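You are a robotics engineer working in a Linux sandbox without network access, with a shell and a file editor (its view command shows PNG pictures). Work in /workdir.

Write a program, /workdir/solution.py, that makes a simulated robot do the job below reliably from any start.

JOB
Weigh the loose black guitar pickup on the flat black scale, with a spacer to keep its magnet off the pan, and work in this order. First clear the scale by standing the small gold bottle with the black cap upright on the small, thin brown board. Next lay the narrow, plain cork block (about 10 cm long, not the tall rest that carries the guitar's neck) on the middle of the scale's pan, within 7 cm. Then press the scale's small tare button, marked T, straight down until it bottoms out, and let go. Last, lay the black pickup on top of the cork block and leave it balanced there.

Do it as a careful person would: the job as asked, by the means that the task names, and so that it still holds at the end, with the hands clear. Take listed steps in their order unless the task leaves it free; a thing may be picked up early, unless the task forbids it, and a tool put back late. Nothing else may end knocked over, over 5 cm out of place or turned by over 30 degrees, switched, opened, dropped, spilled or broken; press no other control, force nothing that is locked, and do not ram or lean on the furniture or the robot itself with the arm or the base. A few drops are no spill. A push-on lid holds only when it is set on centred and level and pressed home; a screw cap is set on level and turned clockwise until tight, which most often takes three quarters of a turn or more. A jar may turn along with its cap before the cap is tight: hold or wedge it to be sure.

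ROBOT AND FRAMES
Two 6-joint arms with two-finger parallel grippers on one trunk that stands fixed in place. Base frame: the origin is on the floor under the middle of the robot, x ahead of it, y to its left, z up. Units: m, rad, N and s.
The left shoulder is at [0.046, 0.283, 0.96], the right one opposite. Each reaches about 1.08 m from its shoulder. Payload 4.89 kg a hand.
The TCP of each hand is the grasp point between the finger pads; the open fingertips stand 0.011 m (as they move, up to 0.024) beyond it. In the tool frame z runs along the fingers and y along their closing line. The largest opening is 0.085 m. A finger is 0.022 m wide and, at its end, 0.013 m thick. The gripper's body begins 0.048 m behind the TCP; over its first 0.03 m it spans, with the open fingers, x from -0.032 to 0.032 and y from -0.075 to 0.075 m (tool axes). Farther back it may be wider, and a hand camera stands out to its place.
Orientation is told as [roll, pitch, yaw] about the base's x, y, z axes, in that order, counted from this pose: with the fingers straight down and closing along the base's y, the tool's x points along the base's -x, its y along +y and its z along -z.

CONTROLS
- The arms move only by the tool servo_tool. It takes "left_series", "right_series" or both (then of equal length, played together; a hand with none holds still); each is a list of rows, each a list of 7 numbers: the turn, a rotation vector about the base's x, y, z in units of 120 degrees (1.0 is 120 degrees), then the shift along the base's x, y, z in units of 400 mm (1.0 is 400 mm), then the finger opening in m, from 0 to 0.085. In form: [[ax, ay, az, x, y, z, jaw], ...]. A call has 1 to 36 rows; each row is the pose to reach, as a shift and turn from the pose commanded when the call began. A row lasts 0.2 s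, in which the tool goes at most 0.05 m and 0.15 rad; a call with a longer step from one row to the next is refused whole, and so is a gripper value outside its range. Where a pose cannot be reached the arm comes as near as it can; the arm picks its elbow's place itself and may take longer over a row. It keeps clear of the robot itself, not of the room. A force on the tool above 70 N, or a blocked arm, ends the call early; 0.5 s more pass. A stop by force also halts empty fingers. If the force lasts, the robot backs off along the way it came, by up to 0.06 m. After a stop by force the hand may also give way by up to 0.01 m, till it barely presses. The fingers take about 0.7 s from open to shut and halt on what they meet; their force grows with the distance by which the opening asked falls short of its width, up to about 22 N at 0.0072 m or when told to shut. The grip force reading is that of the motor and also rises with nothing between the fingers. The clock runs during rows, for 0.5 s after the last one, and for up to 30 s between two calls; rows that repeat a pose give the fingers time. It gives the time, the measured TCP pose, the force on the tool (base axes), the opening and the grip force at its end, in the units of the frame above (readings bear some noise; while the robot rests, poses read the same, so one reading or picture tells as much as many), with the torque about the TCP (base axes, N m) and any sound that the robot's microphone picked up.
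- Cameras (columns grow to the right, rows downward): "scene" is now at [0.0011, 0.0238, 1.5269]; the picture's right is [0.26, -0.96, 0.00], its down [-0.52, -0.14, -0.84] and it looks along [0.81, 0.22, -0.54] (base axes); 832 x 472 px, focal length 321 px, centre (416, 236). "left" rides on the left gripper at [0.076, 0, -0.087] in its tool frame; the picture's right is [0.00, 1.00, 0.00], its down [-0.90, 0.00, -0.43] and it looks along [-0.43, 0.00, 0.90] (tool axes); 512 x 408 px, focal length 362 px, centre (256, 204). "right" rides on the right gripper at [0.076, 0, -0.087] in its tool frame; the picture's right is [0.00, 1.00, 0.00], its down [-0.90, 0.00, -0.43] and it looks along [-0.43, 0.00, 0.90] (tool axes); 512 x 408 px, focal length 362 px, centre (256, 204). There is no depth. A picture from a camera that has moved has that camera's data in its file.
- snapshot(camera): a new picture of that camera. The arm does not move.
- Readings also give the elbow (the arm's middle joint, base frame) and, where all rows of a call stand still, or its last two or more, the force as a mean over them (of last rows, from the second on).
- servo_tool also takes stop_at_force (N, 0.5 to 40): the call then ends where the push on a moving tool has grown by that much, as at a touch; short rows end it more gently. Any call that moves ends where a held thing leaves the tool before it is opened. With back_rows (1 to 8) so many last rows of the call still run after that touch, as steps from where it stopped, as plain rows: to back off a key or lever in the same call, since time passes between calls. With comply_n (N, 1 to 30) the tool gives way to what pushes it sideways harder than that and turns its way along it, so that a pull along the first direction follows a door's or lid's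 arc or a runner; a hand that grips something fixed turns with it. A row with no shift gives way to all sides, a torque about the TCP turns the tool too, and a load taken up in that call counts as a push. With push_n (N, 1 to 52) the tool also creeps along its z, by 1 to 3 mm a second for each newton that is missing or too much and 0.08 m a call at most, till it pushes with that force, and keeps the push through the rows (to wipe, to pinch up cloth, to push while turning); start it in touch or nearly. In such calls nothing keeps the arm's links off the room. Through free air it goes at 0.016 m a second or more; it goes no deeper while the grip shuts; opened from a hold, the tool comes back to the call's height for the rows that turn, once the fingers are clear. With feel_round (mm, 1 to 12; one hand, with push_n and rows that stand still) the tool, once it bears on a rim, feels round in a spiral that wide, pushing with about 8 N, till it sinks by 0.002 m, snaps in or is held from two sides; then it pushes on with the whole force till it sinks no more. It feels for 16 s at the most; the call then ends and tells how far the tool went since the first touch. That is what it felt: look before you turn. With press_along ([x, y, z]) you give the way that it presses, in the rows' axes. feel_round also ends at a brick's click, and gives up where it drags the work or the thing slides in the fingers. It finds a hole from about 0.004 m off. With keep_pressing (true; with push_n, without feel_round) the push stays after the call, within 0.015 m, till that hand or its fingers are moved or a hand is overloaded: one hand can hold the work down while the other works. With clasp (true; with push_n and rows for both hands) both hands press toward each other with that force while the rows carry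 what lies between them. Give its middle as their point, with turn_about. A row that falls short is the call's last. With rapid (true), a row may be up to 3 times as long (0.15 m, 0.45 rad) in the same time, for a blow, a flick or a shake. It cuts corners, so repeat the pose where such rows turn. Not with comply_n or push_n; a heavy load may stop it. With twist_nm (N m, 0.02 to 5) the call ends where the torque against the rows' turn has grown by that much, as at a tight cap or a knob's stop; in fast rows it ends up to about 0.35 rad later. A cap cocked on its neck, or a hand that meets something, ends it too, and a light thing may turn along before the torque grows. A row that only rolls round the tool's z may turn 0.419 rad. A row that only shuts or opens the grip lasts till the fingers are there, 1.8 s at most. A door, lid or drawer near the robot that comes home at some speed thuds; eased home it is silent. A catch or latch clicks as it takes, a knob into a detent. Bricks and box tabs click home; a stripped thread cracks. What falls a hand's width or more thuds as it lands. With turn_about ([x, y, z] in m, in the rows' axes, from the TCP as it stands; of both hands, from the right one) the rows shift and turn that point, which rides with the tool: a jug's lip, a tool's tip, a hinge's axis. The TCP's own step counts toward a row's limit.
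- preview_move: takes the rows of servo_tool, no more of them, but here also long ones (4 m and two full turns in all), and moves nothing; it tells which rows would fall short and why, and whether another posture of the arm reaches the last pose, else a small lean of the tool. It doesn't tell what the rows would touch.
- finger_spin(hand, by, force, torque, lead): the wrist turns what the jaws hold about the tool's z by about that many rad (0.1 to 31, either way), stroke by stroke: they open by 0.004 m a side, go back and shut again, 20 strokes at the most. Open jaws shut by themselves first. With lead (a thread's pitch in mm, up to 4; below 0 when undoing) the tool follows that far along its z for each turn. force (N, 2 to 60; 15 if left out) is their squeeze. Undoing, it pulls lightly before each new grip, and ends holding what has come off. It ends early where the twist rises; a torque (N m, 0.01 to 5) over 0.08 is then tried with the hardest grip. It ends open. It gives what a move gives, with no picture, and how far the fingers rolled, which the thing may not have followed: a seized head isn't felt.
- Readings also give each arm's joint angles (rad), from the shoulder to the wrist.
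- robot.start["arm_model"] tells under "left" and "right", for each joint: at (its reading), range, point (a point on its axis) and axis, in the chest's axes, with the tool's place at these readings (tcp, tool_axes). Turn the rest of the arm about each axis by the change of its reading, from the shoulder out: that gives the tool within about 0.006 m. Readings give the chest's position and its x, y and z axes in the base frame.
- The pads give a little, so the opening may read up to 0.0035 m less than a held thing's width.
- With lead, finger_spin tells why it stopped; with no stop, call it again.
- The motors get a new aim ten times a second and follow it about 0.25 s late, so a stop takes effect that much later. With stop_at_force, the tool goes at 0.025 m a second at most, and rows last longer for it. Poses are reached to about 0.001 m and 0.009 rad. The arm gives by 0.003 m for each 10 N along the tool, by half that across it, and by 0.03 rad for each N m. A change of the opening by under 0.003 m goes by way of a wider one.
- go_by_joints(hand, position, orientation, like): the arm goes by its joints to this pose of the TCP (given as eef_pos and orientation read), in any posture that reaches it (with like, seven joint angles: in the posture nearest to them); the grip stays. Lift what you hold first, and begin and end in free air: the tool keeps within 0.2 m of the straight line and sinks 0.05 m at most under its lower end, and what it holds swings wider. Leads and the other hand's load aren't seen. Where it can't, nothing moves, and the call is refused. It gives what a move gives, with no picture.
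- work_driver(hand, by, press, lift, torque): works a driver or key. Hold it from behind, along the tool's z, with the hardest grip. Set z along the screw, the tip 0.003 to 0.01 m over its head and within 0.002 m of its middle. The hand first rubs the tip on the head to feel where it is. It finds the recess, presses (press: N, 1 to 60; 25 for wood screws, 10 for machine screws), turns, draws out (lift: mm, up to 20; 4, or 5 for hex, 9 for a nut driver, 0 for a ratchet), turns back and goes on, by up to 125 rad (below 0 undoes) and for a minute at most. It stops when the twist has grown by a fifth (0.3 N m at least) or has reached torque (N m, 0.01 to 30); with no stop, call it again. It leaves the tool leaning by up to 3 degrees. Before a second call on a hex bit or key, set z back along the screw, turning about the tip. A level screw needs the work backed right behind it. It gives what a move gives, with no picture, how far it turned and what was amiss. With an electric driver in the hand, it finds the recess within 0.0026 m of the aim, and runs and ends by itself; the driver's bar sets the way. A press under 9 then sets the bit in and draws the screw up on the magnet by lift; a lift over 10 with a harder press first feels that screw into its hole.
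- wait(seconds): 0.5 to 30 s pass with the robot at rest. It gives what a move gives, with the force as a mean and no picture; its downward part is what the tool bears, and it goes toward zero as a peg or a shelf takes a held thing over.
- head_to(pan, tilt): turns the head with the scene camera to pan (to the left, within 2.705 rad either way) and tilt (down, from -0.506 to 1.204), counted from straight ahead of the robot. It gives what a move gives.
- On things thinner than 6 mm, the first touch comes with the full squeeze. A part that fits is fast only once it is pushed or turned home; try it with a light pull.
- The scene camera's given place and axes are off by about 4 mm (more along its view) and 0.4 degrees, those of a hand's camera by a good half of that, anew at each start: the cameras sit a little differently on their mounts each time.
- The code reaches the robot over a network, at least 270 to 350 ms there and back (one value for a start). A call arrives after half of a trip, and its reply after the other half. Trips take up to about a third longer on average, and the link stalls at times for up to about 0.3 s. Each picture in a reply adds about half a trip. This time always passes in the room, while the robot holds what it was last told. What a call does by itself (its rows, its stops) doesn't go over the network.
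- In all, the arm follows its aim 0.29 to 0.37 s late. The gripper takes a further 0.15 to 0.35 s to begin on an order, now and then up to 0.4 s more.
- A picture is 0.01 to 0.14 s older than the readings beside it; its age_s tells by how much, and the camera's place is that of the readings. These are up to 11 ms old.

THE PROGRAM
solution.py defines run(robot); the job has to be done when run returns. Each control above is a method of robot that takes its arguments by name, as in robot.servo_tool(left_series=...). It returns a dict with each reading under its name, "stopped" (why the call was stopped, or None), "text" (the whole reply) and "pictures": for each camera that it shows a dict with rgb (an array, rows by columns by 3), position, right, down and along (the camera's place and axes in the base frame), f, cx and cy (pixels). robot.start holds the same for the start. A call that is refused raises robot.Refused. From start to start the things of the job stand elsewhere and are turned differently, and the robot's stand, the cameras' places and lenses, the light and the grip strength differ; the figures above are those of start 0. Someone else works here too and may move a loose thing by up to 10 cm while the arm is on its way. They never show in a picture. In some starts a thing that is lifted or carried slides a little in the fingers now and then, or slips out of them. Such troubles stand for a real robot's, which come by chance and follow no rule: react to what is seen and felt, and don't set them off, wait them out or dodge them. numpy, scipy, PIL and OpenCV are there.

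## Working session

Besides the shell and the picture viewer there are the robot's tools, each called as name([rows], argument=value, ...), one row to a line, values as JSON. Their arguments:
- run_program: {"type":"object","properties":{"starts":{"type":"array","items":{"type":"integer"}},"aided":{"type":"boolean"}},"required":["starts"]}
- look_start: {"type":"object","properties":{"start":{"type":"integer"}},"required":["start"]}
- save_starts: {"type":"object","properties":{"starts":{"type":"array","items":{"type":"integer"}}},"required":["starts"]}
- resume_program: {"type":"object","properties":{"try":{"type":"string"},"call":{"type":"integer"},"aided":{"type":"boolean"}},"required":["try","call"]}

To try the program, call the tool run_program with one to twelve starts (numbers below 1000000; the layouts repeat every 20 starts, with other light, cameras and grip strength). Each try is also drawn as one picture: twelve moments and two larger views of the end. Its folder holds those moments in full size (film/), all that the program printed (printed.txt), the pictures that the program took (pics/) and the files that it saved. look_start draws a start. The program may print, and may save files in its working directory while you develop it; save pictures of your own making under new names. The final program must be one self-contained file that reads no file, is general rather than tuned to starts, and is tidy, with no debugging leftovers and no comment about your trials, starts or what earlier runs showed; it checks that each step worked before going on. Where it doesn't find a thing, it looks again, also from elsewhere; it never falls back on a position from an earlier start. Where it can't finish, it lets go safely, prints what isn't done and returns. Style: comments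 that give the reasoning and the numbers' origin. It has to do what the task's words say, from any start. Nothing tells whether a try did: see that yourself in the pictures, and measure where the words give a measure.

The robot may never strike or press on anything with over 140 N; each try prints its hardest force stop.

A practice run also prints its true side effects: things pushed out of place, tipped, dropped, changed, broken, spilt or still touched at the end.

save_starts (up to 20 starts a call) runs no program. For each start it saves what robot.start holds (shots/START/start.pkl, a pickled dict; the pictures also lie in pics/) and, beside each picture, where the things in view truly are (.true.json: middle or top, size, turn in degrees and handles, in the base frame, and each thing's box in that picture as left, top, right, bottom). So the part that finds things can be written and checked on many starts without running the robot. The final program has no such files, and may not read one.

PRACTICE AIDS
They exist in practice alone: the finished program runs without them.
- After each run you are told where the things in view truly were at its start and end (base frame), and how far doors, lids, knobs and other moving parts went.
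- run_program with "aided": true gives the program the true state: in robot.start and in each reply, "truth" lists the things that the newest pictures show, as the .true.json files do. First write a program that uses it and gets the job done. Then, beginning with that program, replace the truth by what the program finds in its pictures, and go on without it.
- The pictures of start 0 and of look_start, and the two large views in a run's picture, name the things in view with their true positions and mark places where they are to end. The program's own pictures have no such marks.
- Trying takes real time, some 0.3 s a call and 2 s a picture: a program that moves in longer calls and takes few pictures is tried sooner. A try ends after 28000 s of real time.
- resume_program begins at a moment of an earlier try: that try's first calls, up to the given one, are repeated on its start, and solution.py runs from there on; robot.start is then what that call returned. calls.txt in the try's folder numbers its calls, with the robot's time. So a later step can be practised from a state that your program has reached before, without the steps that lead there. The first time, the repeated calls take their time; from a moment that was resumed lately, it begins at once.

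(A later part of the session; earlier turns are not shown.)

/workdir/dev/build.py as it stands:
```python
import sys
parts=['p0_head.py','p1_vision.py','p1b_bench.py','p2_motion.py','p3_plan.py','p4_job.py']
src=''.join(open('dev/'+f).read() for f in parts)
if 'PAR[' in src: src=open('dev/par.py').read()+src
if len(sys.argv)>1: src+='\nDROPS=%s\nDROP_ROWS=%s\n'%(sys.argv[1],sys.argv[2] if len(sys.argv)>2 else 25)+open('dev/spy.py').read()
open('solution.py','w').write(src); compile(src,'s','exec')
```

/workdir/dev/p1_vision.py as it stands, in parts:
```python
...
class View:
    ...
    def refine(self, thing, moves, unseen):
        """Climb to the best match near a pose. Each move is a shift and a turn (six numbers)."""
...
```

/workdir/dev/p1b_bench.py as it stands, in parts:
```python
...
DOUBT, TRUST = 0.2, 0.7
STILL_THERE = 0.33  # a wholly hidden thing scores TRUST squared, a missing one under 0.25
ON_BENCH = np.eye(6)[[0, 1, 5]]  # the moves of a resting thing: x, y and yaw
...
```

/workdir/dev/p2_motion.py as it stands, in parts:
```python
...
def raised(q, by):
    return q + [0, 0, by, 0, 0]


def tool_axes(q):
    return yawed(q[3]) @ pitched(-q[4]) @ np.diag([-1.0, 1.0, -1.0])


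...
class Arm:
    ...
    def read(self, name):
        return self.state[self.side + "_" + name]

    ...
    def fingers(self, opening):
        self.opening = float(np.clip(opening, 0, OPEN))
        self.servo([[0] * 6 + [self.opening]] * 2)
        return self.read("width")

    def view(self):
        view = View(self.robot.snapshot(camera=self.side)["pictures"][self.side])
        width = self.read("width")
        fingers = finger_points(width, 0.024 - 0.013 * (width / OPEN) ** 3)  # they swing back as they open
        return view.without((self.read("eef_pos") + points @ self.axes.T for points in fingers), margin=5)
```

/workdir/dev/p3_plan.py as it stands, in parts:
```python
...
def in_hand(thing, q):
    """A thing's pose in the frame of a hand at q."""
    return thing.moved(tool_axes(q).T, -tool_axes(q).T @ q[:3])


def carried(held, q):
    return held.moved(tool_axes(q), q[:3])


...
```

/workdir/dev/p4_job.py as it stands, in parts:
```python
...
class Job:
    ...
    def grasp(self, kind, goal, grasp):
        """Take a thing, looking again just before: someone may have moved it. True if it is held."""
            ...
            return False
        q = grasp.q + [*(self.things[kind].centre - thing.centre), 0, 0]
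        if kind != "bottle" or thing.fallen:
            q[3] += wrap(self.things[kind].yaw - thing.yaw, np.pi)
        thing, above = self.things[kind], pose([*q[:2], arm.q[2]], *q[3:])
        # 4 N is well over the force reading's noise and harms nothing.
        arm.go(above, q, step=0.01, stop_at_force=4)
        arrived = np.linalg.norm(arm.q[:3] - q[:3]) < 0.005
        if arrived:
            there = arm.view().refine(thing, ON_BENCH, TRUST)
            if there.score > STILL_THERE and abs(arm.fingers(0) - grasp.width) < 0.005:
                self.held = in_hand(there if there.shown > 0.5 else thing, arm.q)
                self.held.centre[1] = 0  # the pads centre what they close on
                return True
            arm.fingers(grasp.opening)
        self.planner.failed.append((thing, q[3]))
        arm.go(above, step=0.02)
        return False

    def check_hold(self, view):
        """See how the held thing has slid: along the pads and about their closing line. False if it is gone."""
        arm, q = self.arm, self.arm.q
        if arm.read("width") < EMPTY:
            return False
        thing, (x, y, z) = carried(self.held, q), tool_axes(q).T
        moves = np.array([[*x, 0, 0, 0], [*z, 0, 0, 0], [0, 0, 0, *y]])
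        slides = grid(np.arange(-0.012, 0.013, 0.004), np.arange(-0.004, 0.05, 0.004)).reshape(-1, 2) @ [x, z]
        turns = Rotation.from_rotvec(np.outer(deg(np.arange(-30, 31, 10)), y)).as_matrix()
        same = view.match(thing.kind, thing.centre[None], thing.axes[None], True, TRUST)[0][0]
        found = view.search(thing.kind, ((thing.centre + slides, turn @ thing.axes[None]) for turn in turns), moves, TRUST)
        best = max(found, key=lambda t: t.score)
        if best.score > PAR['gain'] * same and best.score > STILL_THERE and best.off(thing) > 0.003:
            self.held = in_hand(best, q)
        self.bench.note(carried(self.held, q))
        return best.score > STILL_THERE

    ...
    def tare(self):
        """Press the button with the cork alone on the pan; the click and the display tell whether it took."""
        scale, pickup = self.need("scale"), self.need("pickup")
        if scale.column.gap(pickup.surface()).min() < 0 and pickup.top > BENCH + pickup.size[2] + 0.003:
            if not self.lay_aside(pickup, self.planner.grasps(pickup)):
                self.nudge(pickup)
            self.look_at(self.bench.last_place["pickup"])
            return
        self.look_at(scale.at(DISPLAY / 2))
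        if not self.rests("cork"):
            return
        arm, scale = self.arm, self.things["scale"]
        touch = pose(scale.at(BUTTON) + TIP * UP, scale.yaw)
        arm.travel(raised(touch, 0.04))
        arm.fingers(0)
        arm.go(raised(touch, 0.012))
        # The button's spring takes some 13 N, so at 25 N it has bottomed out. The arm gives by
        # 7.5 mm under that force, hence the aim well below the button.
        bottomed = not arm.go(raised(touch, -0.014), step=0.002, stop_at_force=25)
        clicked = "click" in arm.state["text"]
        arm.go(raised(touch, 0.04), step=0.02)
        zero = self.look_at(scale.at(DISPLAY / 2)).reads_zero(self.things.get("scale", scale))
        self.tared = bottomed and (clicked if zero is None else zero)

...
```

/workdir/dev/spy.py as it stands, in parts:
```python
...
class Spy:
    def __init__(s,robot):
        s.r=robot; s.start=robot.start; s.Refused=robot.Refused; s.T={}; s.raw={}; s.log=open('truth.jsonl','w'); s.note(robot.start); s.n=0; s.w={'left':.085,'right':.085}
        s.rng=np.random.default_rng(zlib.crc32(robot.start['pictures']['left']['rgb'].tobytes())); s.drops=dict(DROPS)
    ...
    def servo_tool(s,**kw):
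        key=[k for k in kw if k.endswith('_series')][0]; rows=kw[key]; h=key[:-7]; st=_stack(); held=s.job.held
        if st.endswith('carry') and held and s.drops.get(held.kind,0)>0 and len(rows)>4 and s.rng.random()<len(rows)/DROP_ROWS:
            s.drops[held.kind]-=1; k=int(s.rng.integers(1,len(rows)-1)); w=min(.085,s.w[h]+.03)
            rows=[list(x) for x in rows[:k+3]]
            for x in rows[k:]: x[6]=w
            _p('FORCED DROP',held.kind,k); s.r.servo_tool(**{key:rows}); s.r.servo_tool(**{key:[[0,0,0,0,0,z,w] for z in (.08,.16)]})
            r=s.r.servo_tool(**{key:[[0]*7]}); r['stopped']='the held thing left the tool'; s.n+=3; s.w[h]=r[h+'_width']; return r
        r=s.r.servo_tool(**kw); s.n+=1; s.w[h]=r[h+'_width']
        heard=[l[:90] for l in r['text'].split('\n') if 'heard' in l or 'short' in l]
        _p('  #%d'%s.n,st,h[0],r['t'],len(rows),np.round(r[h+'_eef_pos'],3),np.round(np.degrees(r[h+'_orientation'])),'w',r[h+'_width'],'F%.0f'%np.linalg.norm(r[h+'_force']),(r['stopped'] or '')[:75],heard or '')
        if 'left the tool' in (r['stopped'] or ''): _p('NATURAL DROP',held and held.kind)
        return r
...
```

```bash
cd /workdir; cut -c1-260 runs/005_start1/log.txt
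```

```text
  #1 use/park/travel l 2.0 6 [0.502 0.5   1.154] [-0.  0.  0.] w 0.0853 F1  
  #2 survey/look_at/travel r 4.2 6 [ 0.629 -0.046  1.199] [0. 0. 0.] w 0.0852 F1  
    see #3 scale(0.760 -0.002 0.869 y0 t0 s0.78 v1.0 e2) cork(0.751 0.244 0.879 y84 t0 s0.45 v0.8 e3) pickup(0.767 -0.164 0.870 y31 t0 s0.66 v1.0 e3) bottle(0.776 -0.001 0.914 y-6 t0 s0.39 v1.0 e2) MISSING ['board']
  #4 survey/look_at/travel r 13.8 9 [ 0.675 -0.357  1.199] [0. 0. 0.] w 0.0852 F1  
    see #5 pickup(0.767 -0.164 0.870 y30 t0 s0.48 v1.0 e3) scale(0.760 -0.002 0.869 y0 t0 s0.78 v0.5 e2) MISSING ['board']
  #6 use/park/travel r 21.1 7 [ 0.498 -0.497  1.152] [0. 0. 0.] w 0.0852 F1  
  #7 survey/look_at/travel l 23.4 7 [0.674 0.351 1.196] [0. 0. 0.] w 0.0853 F1  
    see #8 cork(0.753 0.249 0.879 y86 t0 s0.70 v1.0 e4) scale(0.760 -0.002 0.869 y0 t0 s0.78 v0.5 e2) board(0.726 0.473 0.863 y89 t0 s0.62 v1.0 e3) MISSING []
  #9 bring/look_at/travel l 31.4 11 [0.756 0.    1.061] [ 0.  0. -0.] w 0.0853 F0  
    see #10 bottle(0.777 0.003 0.914 y-12 t0 s0.61 v1.0 e3) pickup(0.770 -0.161 0.870 y31 t0 s0.65 v0.9 e2) scale(0.760 0.002 0.869 y0 t0 s0.75 v0.8 e2) MISSING []
GRASP bottle left [0.777 0.003 0.911] [-15.   0.] 0.062 0.02 to [0.726 0.473 0.866]
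  #11 transfer/grasp/travel l 35.0 4 [0.776 0.    0.988] [  0.   0. -15.] w 0.0622 F1  
    see #12 bottle(0.778 0.003 0.914 y-2 t0 s0.64 v1.0 e3)
  #13 bring/transfer/grasp l 40.1 9 [0.778 0.002 0.913] [  0.   0. -15.] w 0.0622 F2  
  #15 transfer/grasp/fingers l 42.9 2 [0.778 0.002 0.913] [  0.   0. -15.] w 0.0304 F1  
  grasped True
  #16 bring/transfer/carry l 50.3 31 [0.688 0.404 0.917] [  0.   0. -14.] w 0.0304 F1  
      truth bottle [0.689 0.404 0.917] -88.0 0
    hold #17 True [ 0.009  0.    -0.014] bottle(0.680 0.406 0.930 y0 t10 s0.47 v0.3 e16!!)
    see #17 board(0.727 0.475 0.863 y86 t0 s0.63 v0.5 e4)
  #18 bring/transfer/set_down l 53.1 8 [0.689 0.405 0.895] [ -0.  -0. -14.] w 0.0304 F1 stopped in row 6 (left hand): the force on the tool changed by as much as w 
  #19 transfer/set_down/fingers l 54.9 2 [0.688 0.405 0.895] [ -0.  -0. -14.] w 0.0367 F0  
  #20 transfer/set_down/fingers l 56.8 2 [0.688 0.405 0.895] [ -0.  -0. -15.] w 0.0547 F1  
  #21 bring/transfer/set_down l 58.7 5 [0.688 0.405 0.964] [ -0.  -0. -14.] w 0.0547 F2  
  #22 bring/look_at/travel l 60.7 5 [0.658 0.408 1.059] [ 0. -0. -0.] w 0.0853 F0  
      truth bottle [0.688 0.404 0.896] -88.0 0
    see #23 bottle(0.688 0.407 0.896 y-4 t0 s0.42 v1.0 e3) cork(0.754 0.250 0.879 y86 t0 s0.58 v0.7 e5) board(0.726 0.472 0.863 y89 t0 s0.57 v1.0 e3) MISSING []
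  #24 bring/look_at/travel l 65.3 2 [0.668 0.407 1.06 ] [0. 0. 0.] w 0.0853 F1  
    see #25 bottle(0.688 0.407 0.896 y-0 t0 s0.47 v1.0 e3) cork(0.754 0.250 0.879 y85 t0 s0.62 v0.7 e5) board(0.726 0.473 0.863 y89 t0 s0.56 v1.0 e3) MISSING []
GRASP bottle left [0.688 0.407 0.893] [15.  0.] 0.062 0.01 to [0.726 0.473 0.866]
  #26 transfer/grasp/travel l 70.2 5 [0.688 0.405 0.973] [-0. -0. 15.] w 0.0624 F1  
    see #27 bottle(0.687 0.406 0.896 y-0 t0 s0.54 v1.0 e3)
  #28 bring/transfer/grasp l 75.3 10 [0.686 0.408 0.892] [-0. -0. 15.] w 0.0624 F0  
  #30 transfer/grasp/fingers l 77.9 2 [0.686 0.408 0.892] [ 0. -0. 15.] w 0.0308 F1  
  grasped True
  #31 bring/transfer/carry l 81.1 11 [0.727 0.47  0.92 ] [-0. -0. 12.] w 0.0308 F1  
      truth bottle [0.729 0.471 0.924] -93.0 0
    hold #32 True [ 0.005  0.    -0.012] bottle(0.722 0.469 0.931 y-0 t8 s0.46 v0.3 e11!!)
    see #32 board(0.727 0.473 0.863 y89 t0 s0.54 v0.6 e3)
  #33 bring/transfer/set_down l 84.3 8 [0.726 0.471 0.898] [ 0. -0. 12.] w 0.0308 F1 stopped in row 6 (left hand): the force on the tool changed by as much as w 
  #34 transfer/set_down/fingers l 86.0 2 [0.726 0.471 0.898] [ 0. -0. 12.] w 0.0368 F1  
  #35 transfer/set_down/fingers l 87.8 2 [0.726 0.471 0.898] [ 0. -0. 12.] w 0.0546 F1  
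  #36 bring/transfer/set_down l 89.7 5 [0.726 0.472 0.968] [ 0. -0. 12.] w 0.0546 F1  
  #37 bring/look_at/travel l 91.5 4 [0.698 0.471 1.058] [-0.  0. -0.] w 0.0848 F1  
      truth bottle [0.728 0.472 0.902] -93.0 0
    see #38 bottle(0.726 0.474 0.902 y-9 t0 s0.43 v1.0 e3) cork(0.754 0.250 0.879 y85 t0 s0.62 v0.4 e5) board(0.727 0.473 0.863 y87 t0 s0.54 v0.8 e2) MISSING []
  #39 bring/look_at/travel l 96.0 7 [0.734 0.248 1.061] [ 0. -0. -0.] w 0.0848 F1  
    see #40 cork(0.753 0.248 0.879 y85 t0 s0.64 v1.0 e3) board(0.727 0.473 0.863 y87 t0 s0.54 v0.4 e2) scale(0.760 0.002 0.869 y0 t0 s0.75 v0.4 e2) MISSING []
GRASP cork left [0.753 0.248 0.887] [-95.   0.] 0.066 0.36 to [0.778 0.002 0.878]
  #41 transfer/grasp/travel l 102.8 16 [0.756 0.25  0.942] [ -0.   0. -95.] w 0.0664 F1  
      truth cork [0.793 0.156 0.879] 87.0 0
    see #42 cork LOST
  grasped False
  #43 bring/look_at/travel l 107.8 16 [0.731 0.247 1.056] [ 0. -0. -1.] w 0.0848 F1  
    see #44 board(0.727 0.473 0.863 y87 t0 s0.54 v0.4 e2) scale(0.760 0.002 0.869 y0 t0 s0.75 v0.4 e2) cork(0.793 0.159 0.879 y89 t0 s0.67 v1.0 e3) MISSING []
  #45 bring/look_at/travel l 111.8 4 [0.77  0.156 1.062] [-0.  0.  0.] w 0.0848 F1  
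    see #46 cork(0.792 0.158 0.879 y88 t0 s0.67 v1.0 e2) scale(0.758 0.000 0.869 y1 t0 s0.50 v0.6 e2) MISSING []
GRASP cork left [0.792 0.158 0.887] [-92.   0.] 0.066 0.33 to [0.776 0.001 0.878]
  #47 transfer/grasp/travel l 118.3 16 [0.794 0.16  0.937] [  0.   0. -91.] w 0.0659 F1  
    see #48 cork(0.796 0.155 0.879 y89 t0 s0.60 v1.0 e3)
  #49 bring/transfer/grasp l 122.3 7 [0.796 0.155 0.886] [  0.   0. -91.] w 0.0659 F0  
  #51 transfer/grasp/fingers l 124.8 2 [0.796 0.155 0.886] [  0.   0. -91.] w 0.0361 F1  
  grasped True
  #52 bring/transfer/carry l 126.6 4 [0.794 0.145 0.916] [  0.   0. -91.] w 0.0361 F0  
      truth cork [0.794 0.146 0.909] 89.0 0
    hold #53 True [-0.001 -0.     0.014] cork(0.794 0.144 0.902 y88 t2 s0.62 v0.3 e7)
    see #53 scale(0.758 0.000 0.869 y1 t0 s0.50 v0.0 e2)
  #54 bring/transfer/carry l 130.5 11 [0.775 0.001 0.932] [ -0.   1. -88.] w 0.0361 F1  
      truth cork [0.775 0.002 0.925] 92.0 1
    hold #55 True [-0.013 -0.     0.018] cork(0.776 -0.012 0.914 y91 t20 s0.62 v0.2 e18!!)
    see #55 scale(0.758 0.000 0.869 y1 t0 s0.50 v0.5 e2)
  #56 bring/transfer/carry l 136.5 21 [ 0.776 -0.001  0.94 ] [ 0. 17. 50.] w 0.0361 F1  
  #57 bring/transfer/carry l 138.9 7 [ 0.774 -0.003  0.939] [-0. 21. 92.] w 0.0361 F1  
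      truth cork [ 0.774 -0.007  0.933] -88.0 21
    hold #58 True [-0.013 -0.     0.016] cork(0.774 0.003 0.919 y-90 t39 s0.56 v0.2 e25!!)
    see #58 scale(0.758 0.000 0.869 y1 t0 s0.50 v0.4 e2)
  #59 bring/transfer/set_down l 141.7 5 [ 0.775 -0.004  0.918] [ 0. 21. 92.] w 0.0361 F0 stopped in row 5 (left hand): the force on the tool changed by as much as w 
  #60 transfer/set_down/fingers l 143.3 2 [ 0.775 -0.004  0.918] [ 0. 21. 92.] w 0.0417 F1  
  #61 transfer/set_down/fingers l 145.0 2 [ 0.775 -0.004  0.918] [ 0. 21. 92.] w 0.0609 F1  
  #62 bring/transfer/set_down l 147.0 5 [ 0.776 -0.005  0.988] [ 0. 21. 92.] w 0.0609 F1  
  #63 bring/look_at/travel l 151.0 15 [0.753 0.002 1.059] [ 0.  0. -0.] w 0.0853 F0  
      truth cork [ 0.775 -0.012  0.897] -88.0 0
    see #64 pickup(0.770 -0.161 0.870 y31 t0 s0.62 v0.9 e2) cork(0.775 -0.009 0.897 y92 t0 s0.86 v1.0 e3) scale(0.762 0.002 0.869 y0 t0 s0.78 v0.8 e3) MISSING []
  #65 tare/look_at/travel l 155.1 3 [0.7   0.003 1.059] [-0.  0.  0.] w 0.0853 F1  
    see #66 pickup(0.768 -0.160 0.870 y31 t0 s0.60 v0.9 e4) cork(0.774 -0.009 0.897 y93 t0 s0.85 v1.0 e3) scale(0.761 0.002 0.869 y0 t0 s0.72 v1.0 e3) MISSING []
  #67 tare/travel l 159.7 5 [ 0.672 -0.057  0.946] [-0.  0.  0.] w 0.0853 F0  
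  #68 tare/fingers l 161.8 2 [ 0.672 -0.057  0.946] [-0.  0.  0.] w 0.0001 F0  
  #69 tare l 163.2 2 [ 0.677 -0.053  0.917] [-0.  0.  0.] w 0.0001 F1  
  #70 tare l 167.2 15 [ 0.677 -0.052  0.902] [ 0. -0.  1.] w 0.0001 F22  ['heard: click']
  #71 tare l 168.9 4 [ 0.674 -0.054  0.929] [0. 0. 1.] w 0.0001 F1  
  #72 tare/look_at/travel l 171.1 6 [0.696 0.005 1.064] [-0.  0.  0.] w 0.0856 F1  
    see #73 pickup(0.767 -0.160 0.870 y31 t0 s0.62 v0.9 e4) cork(0.773 -0.009 0.897 y93 t0 s0.86 v1.0 e3) scale(0.761 0.002 0.869 y0 t0 s0.71 v1.0 e2) MISSING []
TARE False
  #74 tare/look_at/travel l 175.1 2 [6.96e-01 1.00e-03 1.06e+00] [ 0.  0. -0.] w 0.0856 F1  
    see #75 pickup(0.767 -0.160 0.870 y32 t0 s0.57 v0.8 e4) cork(0.774 -0.009 0.897 y92 t0 s0.84 v1.0 e3) scale(0.761 0.003 0.869 y1 t0 s0.69 v1.0 e3) MISSING []
  #76 tare/travel l 179.7 5 [ 0.677 -0.055  0.946] [-0. -0.  1.] w 0.0856 F0  
  #77 tare/fingers l 182.0 2 [ 0.677 -0.055  0.946] [-0. -0.  1.] w 0.0 F1  
  #78 tare l 183.4 2 [ 0.676 -0.053  0.915] [-0.  0.  1.] w 0.0 F1  
  #79 tare l 187.1 14 [ 0.677 -0.054  0.902] [0. 0. 1.] w 0.0 F3 stopped in row 14 (left hand): the force on the tool changed by as much as  ['heard: click']
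  #80 tare l 188.9 4 [ 0.674 -0.053  0.943] [0. 0. 1.] w 0.0 F1  
  #81 tare/look_at/travel l 190.8 5 [7.000e-01 1.000e-03 1.058e+00] [-0.  0. -0.] w 0.0851 F1  
    see #82 pickup(0.768 -0.160 0.870 y31 t0 s0.59 v0.9 e3) cork(0.774 -0.009 0.897 y92 t0 s0.82 v1.0 e3) scale(0.761 0.002 0.869 y0 t0 s0.69 v1.0 e2) MISSING []
TARE True
  #83 bring/look_at/travel l 195.5 5 [ 0.682 -0.122  1.062] [ 0.  0. -0.] w 0.0851 F1  
    see #84 pickup(0.770 -0.160 0.870 y31 t0 s0.70 v1.0 e3) cork(0.773 -0.010 0.897 y94 t0 s0.63 v0.8 e3) scale(0.759 -0.001 0.869 y-1 t0 s0.57 v0.8 e1) MISSING []
GRASP pickup right [ 0.77  -0.16   0.887] [31.  0.] 0.07 0.18 to [ 0.773 -0.01   0.916]
  #85 use/park/travel l 202.7 18 [0.502 0.5   1.152] [-0. -0.  0.] w 0.0851 F1  
  #86 transfer/grasp/travel r 206.8 15 [ 0.769 -0.158  0.919] [ 0. -0. 32.] w 0.0705 F1  
    see #87 pickup(0.768 -0.164 0.870 y31 t0 s0.81 v1.0 e2)
  #88 bring/transfer/grasp r 210.0 5 [ 0.767 -0.165  0.888] [-0.  0. 30.] w 0.0705 F1  
  #90 transfer/grasp/fingers r 213.2 2 [ 0.767 -0.165  0.888] [-0.  0. 30.] w 0.0408 F1  
  grasped True
  #91 bring/transfer/carry r 217.6 17 [ 0.714 -0.042  0.958] [ 0.  0. 93.] w 0.0408 F1  
      truth pickup [ 0.714 -0.039  0.941] -87.0 0
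    hold #92 True [-0.     0.     0.013] pickup(0.714 -0.042 0.944 y94 t2 s0.70 v0.6 e5)
    see #92 cork(0.773 -0.010 0.897 y94 t0 s0.63 v0.5 e3)
  #93 bring/transfer/carry r 221.1 9 [ 0.773 -0.011  0.961] [-0. -2. 93.] w 0.0408 F1  
      truth pickup [ 0.773 -0.008  0.943] -87.0 2
    hold #94 True [-0.     0.     0.013] pickup(0.773 -0.010 0.948 y94 t0 s0.70 v0.6 e5)
    see #94 cork(0.773 -0.010 0.897 y94 t0 s0.63 v0.0 e3)
  #95 bring/transfer/set_down r 223.9 15 [ 0.773 -0.01   0.945] [-0. -2. 93.] w 0.0408 F1 stopped in row 4 (right hand): the force on the tool changed by as much as  
  #96 transfer/set_down/fingers r 225.5 2 [ 0.773 -0.01   0.945] [-0. -2. 93.] w 0.0473 F1  
  #97 transfer/set_down/fingers r 227.2 2 [ 0.773 -0.01   0.945] [-0. -2. 93.] w 0.0652 F1  
  #98 bring/transfer/set_down r 229.2 5 [ 0.773 -0.009  1.016] [-0. -2. 93.] w 0.0652 F1  
  #99 bring/look_at/travel r 232.9 14 [ 0.751 -0.011  1.059] [0. 0. 0.] w 0.0853 F1  
      truth pickup [ 0.773 -0.007  0.926] -86.0 0
    see #100 pickup(0.771 -0.005 0.926 y91 t0 s0.46 v1.0 e2) cork(0.773 -0.010 0.897 y94 t0 s0.63 v0.3 e3) scale(0.757 -0.000 0.869 y-0 t0 s0.77 v0.8 e3) MISSING []
  #101 use/park/travel r 240.4 15 [ 0.5   -0.495  1.151] [0. 0. 0.] w 0.0853 F0  
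  #102 look_at/travel l 242.9 7 [0.705 0.474 1.057] [0. 0. 0.] w 0.0851 F1  
    see #103 bottle(0.727 0.474 0.902 y1 t0 s0.43 v1.0 e2) board(0.727 0.473 0.863 y89 t0 s0.53 v0.8 e3) MISSING []
  #104 clear_hands/park/travel l 248.3 7 [0.499 0.5   1.153] [ 0. -0. -0.] w 0.0851 F1  
END [] strip 0.6120000000000002 0.8860000000000005 cpu 51
```

View /workdir/runs/005_start1/film.png

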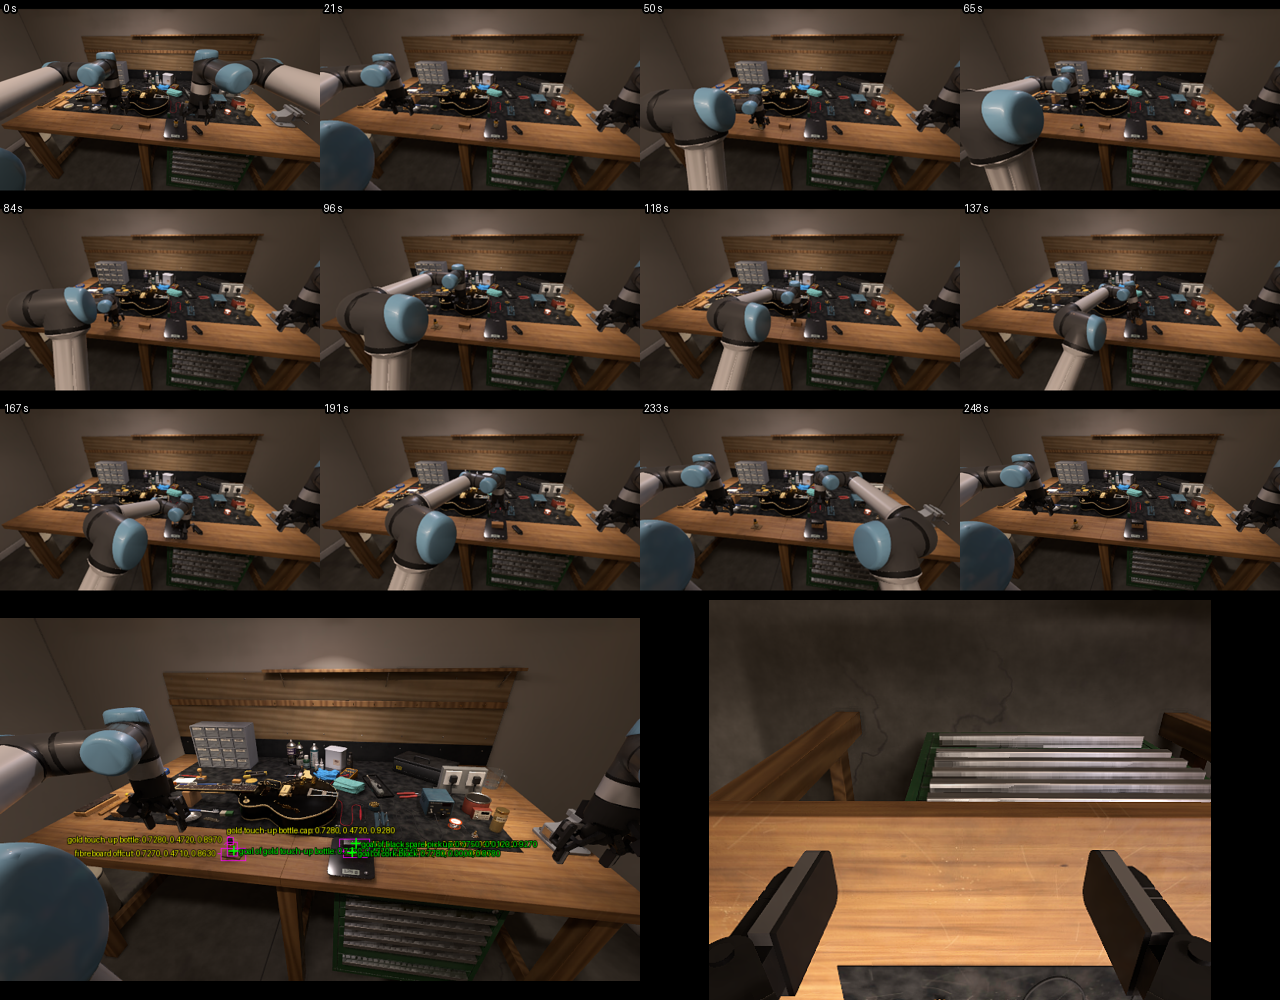

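```bash
cd /workdir; ls runs/005_start1/pics | head -80 | tr '\n' ' '; cat dev/vt.py dev/show.py dev/mont.py dev/common.py; sed -n 1,60p dev/aided_job.py
```

```text
000_left.json 000_left.png 000_right.json 000_right.png 000_scene.json 000_scene.png 003_right.json 003_right.png 006_right.json 006_right.png 010_left.json 010_left.png 013_left.json 013_left.png 015_left.json 015_left.png 018_left.json 018_left.png 022_left.json 022_left.png 029_left.json 029_left.png 032_left.json 032_left.png 034_left.json 034_left.png 037_left.json 037_left.png 041_left.json 041_left.png 049_left.json 049_left.png 052_left.json 052_left.png 055_left.json 055_left.png 057_left.json 057_left.png 060_left.json 060_left.png 063_left.json 063_left.png 065_left.json 065_left.png 069_left.json 069_left.png 071_left.json 071_left.png 075_left.json 075_left.png 082_left.json 082_left.png 085_left.json 085_left.png 093_left.json 093_left.png 095_left.json 095_left.png 104_left.json 104_left.png 106_left.json 106_left.png 110_right.json 110_right.png 112_right.json 112_right.png 116_right.json 116_right.png 118_right.json 118_right.png 125_right.json 125_right.png 128_left.json 128_left.png import sys,time,os; os.environ["OMP_NUM_THREADS"]="1"; os.environ["OPENBLAS_NUM_THREADS"]="1"; sys.path.insert(0,"dev")
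from common import *
src=''.join(open('dev/'+f).read() for f in ('p0_head.py','p1_vision.py','p1b_bench.py','p2_motion.py','p3_plan.py','p4_job.py'))
exec(open('dev/par.py').read()); PAR.update(eval(os.environ.get('PAR','{}')))
exec(compile(src,'sol','exec'))
NAMES={'gold touch-up bottle':'bottle','fibreboard offcut':'board','cork block':'cork','black spare pickup':'pickup','parts scale pan':'scale'}
GW={'bottle':.032,'cork':.036,'pickup':.0407}
def things(tr):
    T={}
    for n,t in tr.items():
        k=NAMES.get(n)
        if not k: continue
        c=np.array(t.get('centre',t.get('top'))); R=yawed(deg(t['yaw']))
        if k=='scale': R=yawed(deg(t['yaw']+90)); c=c-R@PAN_MIDDLE
        if k=='board': R=yawed(deg(t['yaw']+16))
        if k=='cork' and t['tilt']<45 or k=='pickup' and t['tilt']>3: pass
        if k=='pickup': c=c+R@[0,0.005,0]
        if k=='bottle':
            cap=[x for x in tr.values() if x['name'].endswith('cap')]
            if cap: a=np.array(cap[0]['centre'])-c
            elif t['tilt']>45: a=yawed(deg(t['yaw']-90))[:,0]
            else: a=UP
            a=a/np.linalg.norm(a)
            if t['tilt']<4: a=UP
            R=yawed(np.arctan2(a[1],a[0]))@pitched(np.arccos(a[2])); c=c+.005*a
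        T[k]=Thing(k,c,R); T[k].raw=t
    return T
def tool_of(p):
    y=p['right']; z=-.43*p['down']+.9*p['along']; z/=np.linalg.norm(z); x=np.cross(y,z); A=np.column_stack([x,y,z])
    return p['position']-A@[.076,0,-.087],A
def opening_of(ph):
    k,_,s=ph.partition(' ')
    if s in('pre','at'): return GW[k]+.03
    if s=='over': return GW[k]
    return OPEN
def view_of(f,ph):
    p=load(f); c,A=tool_of(p)
    w=opening_of(ph); return p,View(p).without([c+x@A.T for x in finger_points(w,0.024-0.013*(w/OPEN)**3)],5)
def draw(p,t,im,col):
    m=MODELS[t.kind]
    for P in t.at(m.edge_points):
        u,v=project(p,P); cv2.circle(im,(int(round(u)),int(round(v))),1,col,-1)
from vt import *
R=pickle.load(open('dev/res.pkl','rb'))
def crop(r,key,sz=220):
    p=load(r['f']); t=Thing(*r[key]); im=(255*(p['rgb'][:,:,::-1]/255.)**.7).astype(np.uint8).copy()
    uv=project(p,t.at(box_points(-t.size/2,t.size/2,1))); c=uv.mean(0); h=max(np.ptp(uv,axis=0).max()*.7,40)
    M=np.array([[-sz/2/h,0,sz/2+c[0]*sz/2/h],[0,-sz/2/h,sz/2+c[1]*sz/2/h]]); im=cv2.warpAffine(im,M,(sz,sz))
    m=MODELS[t.kind]; P=t.at(m.edge_points); d=P-p['position']
    o=((m.one_face@t.axes.T)*d).sum(1)<0; q=((m.other_face@t.axes.T)*d).sum(1)<0
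    for x in project(p,P[(o^q)|(o&q&(m.crease>0))])@M[:,:2].T+M[:,2]: cv2.circle(im,(int(x[0]),int(x[1])),2,(0,255,0),-1)
    cv2.putText(im,'%s %s %.2f'%(t.kind,r['ph'].split()[-1],r['false' if key=='bad' else 'true']),(2,12),0,.45,(0,255,255),1)
    cv2.putText(im,r['f'].split('/')[1][2:]+'/'+r['f'].split('/')[-1][:3],(2,sz-4),0,.45,(0,255,255),1)
    return im
rows=[]
for spec in sys.argv[1:]:
    kind,key=spec.split(':')
    X=[r for r in R if r['kind'].startswith(kind) and r[key if key!='err' else 'res']]
    X.sort(key=lambda r:-r['false'] if key=='bad' else -r['e'][0] if key=='err' else r['true'])
    ims=[crop(r,'bad' if key=='bad' else 'res') for r in X[:7]]
    rows.append(np.hstack(ims+[np.zeros_like(ims[0])]*(7-len(ims))))
cv2.imwrite('dev/m1.png',np.vstack(rows))
import sys,glob,cv2,numpy as np,os
def mont(files,out,cols=4,scale=1.0,flip=True):
    ims=[]
    for f in files:
        im=cv2.imread(f)
        if 'scene' in f: im=cv2.resize(im,(512,290)); im=np.vstack([im,np.zeros((118,512,3),np.uint8)])
        elif flip and im.shape[:2]==(408,512): im=im[::-1,::-1].copy()
        cv2.putText(im,'/'.join(f.split('/')[-3::2]),(5,400),0,.5,(0,255,0),1)
        ims.append(cv2.resize(im,None,fx=scale,fy=scale,interpolation=cv2.INTER_AREA))
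    while len(ims)%cols: ims.append(np.zeros_like(ims[0]))
    cv2.imwrite(out,np.vstack([np.hstack(ims[i:i+cols]) for i in range(0,len(ims),cols)]))
if __name__=='__main__':
    mont(sys.argv[4:],sys.argv[1],int(sys.argv[2]),float(sys.argv[3]))
import json,pickle,glob,cv2,numpy as np
def load(png):
    d=json.load(open(png[:-4]+'.json'))
    for k in ('position','right','down','along'): d[k]=np.array(d[k])
    d['rgb']=cv2.imread(png)[:,:,::-1].copy(); return d
def project(p,X):
    D=np.asarray(X)-p['position']; z=D@p['along']
    return np.stack([p['cx']+p['f']*(D@p['right'])/z-.5,p['cy']+p['f']*(D@p['down'])/z-.5],-1)
def rect(p,z,x0,x1,y0,y1,res=.001):
    xs=np.arange(x1,x0,-res);ys=np.arange(y1,y0,-res)
    X=np.stack(np.broadcast_arrays(xs[:,None],ys[None],z),-1)
    uv=project(p,X).astype(np.float32)
    return cv2.remap(p['rgb'],uv[...,0],uv[...,1],cv2.INTER_CUBIC)
def dataset(pattern):
    """list of (png, phase, truth dict by name)"""
    out=[]
    for d in sorted(glob.glob(pattern)):
        try: recs=[json.loads(l) for l in open(d+'/truth.jsonl')]
        except FileNotFoundError: continue
        pngs=[f for f in sorted(glob.glob(d+'/pics/*.png')) if '/000_' not in f]
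        assert len(pngs)==len(recs),(d,len(pngs),len(recs))
        for f,r in zip(pngs,recs): out.append((f,r['phase'],{t['name']:t for t in r['truth']}))
    return out

import json,zlib
_log=open('log.txt','w')
def print(*a):
    _log.write(' '.join(map(str,a))+'\n'); _log.flush()
NAMES={'gold touch-up bottle':'bottle','fibreboard offcut':'board','cork block':'cork','black spare pickup':'pickup','parts scale pan':'scale'}
class Spy:
    """wraps the robot, logs truth"""
    def __init__(s,robot):
        s.r=robot; s.start=robot.start; s.Refused=robot.Refused; s.T={}; s.raw={}; s.log=open('truth.jsonl','w'); s.phase=''; s.note(robot.start); s.t=0
        s.rng=np.random.default_rng(zlib.crc32(robot.start['pictures']['left']['rgb'].tobytes())); s.drops=dict(bottle=2,cork=2,pickup=2)
    def note(s,r):
        tr=r.get('truth') or []
        if isinstance(tr,dict): tr=tr['things']
        for t in tr: s.raw[t['name']]=t
        for t in tr:
            k=NAMES.get(t['name'])
            if not k: continue
            c=np.array(t.get('centre',t.get('top'))); R=yawed(deg(t['yaw']))
            if k=='scale': R=yawed(deg(t['yaw']+90)); c=c-R@PAN_MIDDLE
            if k=='pickup': c=c+R@[0,0.005,0]
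            if k=='bottle':
                cap=[x for x in tr if x['name'].endswith('cap')]
                if cap: a=np.array(cap[0]['centre'])-c
                elif t['tilt']>45: a=-yawed(deg(t['yaw']-90))[:,0]*-1
                else: a=UP
                a=a/np.linalg.norm(a)
                if t['tilt']<4: a=UP
                R=yawed(np.arctan2(a[1],a[0]))@pitched(np.arccos(a[2])); c=c+.005*a
            o=s.T.get(k)
            if o is not None and (np.linalg.norm(o.centre-c)>.003): print('      truth',k,np.round(c,3),t.get('yaw'),t.get('tilt'))
            s.T[k]=Thing(k,c,R)
        return tr
    def servo_tool(s,**kw):
        key=[k for k in kw if k.endswith('_series')][0]; rows=kw[key]; kind=s.phase.split(' ')[0]
        if s.phase.endswith('carry') and len(rows)>6 and s.drops.get(kind,0)>0:
            s.drops[kind]-=1; k=int(s.rng.integers(2,len(rows)-1)); w=GRIP_WIDTH[kind]+.012
            rows=[list(x) for x in rows[:k+4]]
            for x in rows[k:]: x[6]=w
            print('FORCED DROP',kind,k); s.r.servo_tool(**{key:rows}); s.r.servo_tool(**{key:[[0,0,0,0,0,z,w] for z in (.1,.2)]})
            r=s.r.servo_tool(**{key:[[0]*7]}); r['stopped']='the held thing left the tool'; s.note(r); return r
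        r=s.r.servo_tool(**kw); s.t=r['t']
        for h in ('left','right'):
            if h+'_series' in kw:
                heard=[l for l in r['text'].split('\n') if 'heard' in l or 'short' in l]
                print('  ',s.phase,h,r['t'],len(kw[h+'_series']),r[h+'_eef_pos'],r[h+'_orientation'],'F',r[h+'_force'],'w',r[h+'_width'],(r['stopped'] or '')[:70],heard or '')
        s.note(r); return r
    def snapshot(s,camera):
        r=s.r.snapshot(camera=camera); tr=s.note(r)
        s.log.write(json.dumps(dict(phase=s.phase,camera=camera,position=[float(v) for v in r['pictures'][camera]['position']],truth=tr))+'\n'); s.log.flush()
        return r

GRIP_WIDTH={'bottle':.032,'cork':.036,'pickup':.0407}
class Job:
    def __init__(s,robot):
        s.r=robot; s.arms={h:Arm(robot,h) for h in ('left','right')}; s.T=robot.T
    def columns(s,*without):
        sc=s.T['scale']
        cols=[t.column() for k,t in s.T.items() if k not in without]
        for x,y0,y1,h in ((.128,.2,.31,.085),(.15,.16,.345,.085),(.19,-1,1,.1),(.14,.05,.08,.052)):
```

```bash
cd /workdir; grep -h "hold #\|GRASP\|TARE\|tare [lr]\|DROP" runs/005_start0/log.txt runs/005_start6/log.txt | cut -c1-200; head -c 1500 runs/005_start1/calls.txt
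```

```text
GRASP bottle left [0.776 0.003 0.911] [-0.  0.] 0.062 0.05 to [0.802 0.331 0.866]
    hold #17 True [-0.001  0.    -0.003] bottle(0.796 0.251 0.914 y15 t0 s0.57 v0.8 e2)
    hold #19 True [-0.001  0.    -0.003] bottle(0.801 0.332 0.923 y15 t0 s0.57 v0.8 e3)
GRASP cork left [0.674 0.213 0.887] [-95.   0.] 0.066 0.35 to [0.779 0.003 0.878]
    hold #34 True [-0.004 -0.     0.015] cork(0.706 0.149 0.902 y88 t1 s0.55 v0.3 e7)
    hold #36 True [-0.018 -0.     0.025] cork(0.779 -0.010 0.906 y90 t20 s0.59 v0.3 e24!!)
    hold #39 True [-0.001 -0.     0.011] cork(0.780 -0.007 0.937 y-89 t30 s0.57 v0.4 e20!!)
    hold #41 True [-0.019 -0.     0.022] cork(0.778 0.005 0.905 y-90 t26 s0.61 v0.1 e20!!)
    hold #43 True [-0.018 -0.     0.012] cork(0.779 0.008 0.919 y-89 t10 s0.52 v0.1 e15!!)
GRASP cork right [ 0.774 -0.006  0.914] [95. 10.] 0.066 0.41 to [0.776 0.003 0.878]
    hold #62 True [-0.002 -0.     0.014] cork(0.777 0.000 0.911 y90 t3 s0.58 v0.4 e5)
  #73 tare l 163.3 2 [ 0.674 -0.052  0.916] [-0.  0.  1.] w 0.0 F0  
  #74 tare l 167.4 15 [ 0.675 -0.053  0.902] [-0.  0.  1.] w 0.0 F3 stopped in row 15 (left hand): the force on the tool changed by as much as  ['heard: click']
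  #75 tare l 169.1 4 [ 0.674 -0.054  0.943] [0. 0. 1.] w 0.0 F0  
TARE True
GRASP pickup right [ 0.82  -0.216  0.887] [-38.   0.] 0.07 0.23 to [0.774 0.003 0.918]
    hold #87 True [-0.     0.     0.017] pickup(0.725 -0.036 0.950 y91 t0 s0.87 v1.0 e2)
    hold #89 True [-0.     0.     0.017] pickup(0.775 0.004 0.951 y91 t0 s0.87 v1.0 e2)
GRASP bottle left [ 0.775 -0.096  0.913] [-0. 10.] 0.062 0.16 to [0.816 0.506 0.866]
    hold #18 True [ 0.006 -0.    -0.008] bottle(0.788 0.435 0.923 y30 t8 s0.47 v0.4 e10!!)
    hold #20 True [ 0.006 -0.    -0.008] bottle(0.816 0.507 0.922 y30 t0 s0.47 v0.4 e9!!)
GRASP cork right [0.838 0.053 0.889] [62. 10.] 0.066 0.77 to [ 0.779 -0.096  0.878]
    hold #36 True [0.001 0.    0.041] cork(0.841 0.056 0.879 y68 t3 s0.54 v0.7 e9)
    hold #38 True [-0.001  0.     0.057] cork(0.782 -0.092 0.900 y90 t4 s0.47 v0.8 e25!!)
    hold #40 True [-0.001  0.     0.057] cork(0.779 -0.095 0.918 y90 t0 s0.47 v0.8 e23!!)
  #51 tare r 120.1 2 [ 0.677 -0.156  0.917] [-0.  0.  1.] w 0.0 F1  
  #52 tare r 124.1 15 [ 0.679 -0.158  0.902] [-0. -0.  0.] w 0.0 F4 stopped in row 15 (right hand): the force on the tool changed by as much as ['heard: click']
  #53 tare r 126.0 4 [ 0.678 -0.157  0.944] [-0. -0.  0.] w 0.0 F1  
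TARE True
GRASP pickup right [ 0.717 -0.418  0.887] [-37.   0.] 0.07 0.19 to [ 0.778 -0.109  0.916]
    hold #64 True [-0.003 -0.     0.022] pickup(0.721 -0.191 0.943 y85 t3 s0.72 v0.7 e5)
    hold #66 True [-0.003 -0.     0.022] pickup(0.778 -0.109 0.945 y85 t0 s0.72 v0.7 e6)
1 2.0 s servo_tool
2 4.2 s servo_tool
3 4.6 s snapshot
4 13.8 s servo_tool
5 14.1 s snapshot
6 21.1 s servo_tool
7 23.4 s servo_tool
8 23.8 s snapshot
9 31.4 s servo_tool
10 31.8 s snapshot
11 35.0 s servo_tool
12 35.3 s snapshot
13 40.1 s servo_tool
14 40.4 s snapshot
15 42.9 s servo_tool
16 50.3 s servo_tool
17 50.6 s snapshot
18 53.1 s servo_tool
19 54.9 s servo_tool
20 56.8 s servo_tool
21 58.7 s servo_tool
22 60.7 s servo_tool
23 61.0 s snapshot
24 65.3 s servo_tool
25 65.7 s snapshot
26 70.2 s servo_tool
27 70.6 s snapshot
28 75.3 s servo_tool
29 75.7 s snapshot
30 77.9 s servo_tool
31 81.1 s servo_tool
32 81.5 s snapshot
33 84.3 s servo_tool
34 86.0 s servo_tool
35 87.8 s servo_tool
36 89.7 s servo_tool
37 91.5 s servo_tool
38 91.8 s snapshot
39 96.0 s servo_tool
40 96.4 s snapshot
41 102.8 s servo_tool
42 103.2 s snapshot
43 107.8 s servo_tool
44 108.2 s snapshot
45 111.8 s servo_tool
46 112.2 s snapshot
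47 118.3 s servo_tool
48 118.6 s snapshot
49 122.3 s servo_tool
50 122.6 s snapshot
51 124.8 s servo_tool
52 126.6 s servo_tool
53 127.0 s snapshot
54 130.5 s servo_tool
55 130.9 s snapshot
56 136.5 s servo_tool
57 138.9 s servo_tool
58 139.3 s snapshot
59 141.7 s servo_tool
60 143.3 s servo_tool
61 145.0 s servo_tool
62 147.0 s servo_tool
63 151.0 s servo_tool
64 151.3 s snapshot
65 155.1 s servo_tool
66 155.5 s snapshot
67 159.7 s servo_tool
68 161.8 s servo_tool
69 163.2 s servo_tool
70 167.2 s servo_tool
71 168.9 s servo_tool
72 171.1 s servo_tool
73 171.4 s snaps
```

```bash
cd /workdir; python3 - <<'E'
import re
s=open('dev/p4_job.py').read()
s=s.replace('''        if arrived:
            there = arm.view().refine(thing, ON_BENCH, TRUST)
            if there.score > STILL_THERE and abs(arm.fingers(0) - grasp.width) < 0.005:
                self.held = in_hand(there if there.shown > 0.5 else thing, arm.q)
''','''        if arrived:
            if abs(arm.fingers(0) - grasp.width) < 0.005:
                there = arm.view().refine(thing, ON_BENCH, TRUST)
                self.held = in_hand(thing, arm.q)
''')
s=s.replace('''        thing, (x, y, z) = carried(self.held, q), tool_axes(q).T
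''','''        return True
        thing, (x, y, z) = carried(self.held, q), tool_axes(q).T
''')
s=s.replace("raised(touch, -0.014)","raised(touch, -0.020)")
open('dev/p4_job.py','w').write(s)
s=open('dev/spy.py').read()
s=s.replace("""        heard=[l""","""        s.cmd[h]=s.cmd[h]+.4*np.array(rows[-1][3:6]); e=np.round(1000*(r[h+'_eef_pos']-s.cmd[h]),1)
        if r['stopped']: s.cmd[h]=np.array(r[h+'_eef_pos'])
        heard=[l""")
s=s.replace("'F%.0f'%np","e,'F%.0f'%np")
s=s.replace("s.n=0; s.w=","s.cmd={h:np.array(robot.start[h+'_eef_pos']) for h in('left','right')}; s.n=0; s.w=")
open('dev/spy.py','w').write(s)
E
python3 dev/build.py "{}"; python3 dev/mont.py dev/m1.png 4 0.75 runs/005_start1/pics/0{18,22,37,41,65,69,71,75}_left.png runs/005_start1/pics/11{2,6,8}_right.png
```

```text
(no output)
```

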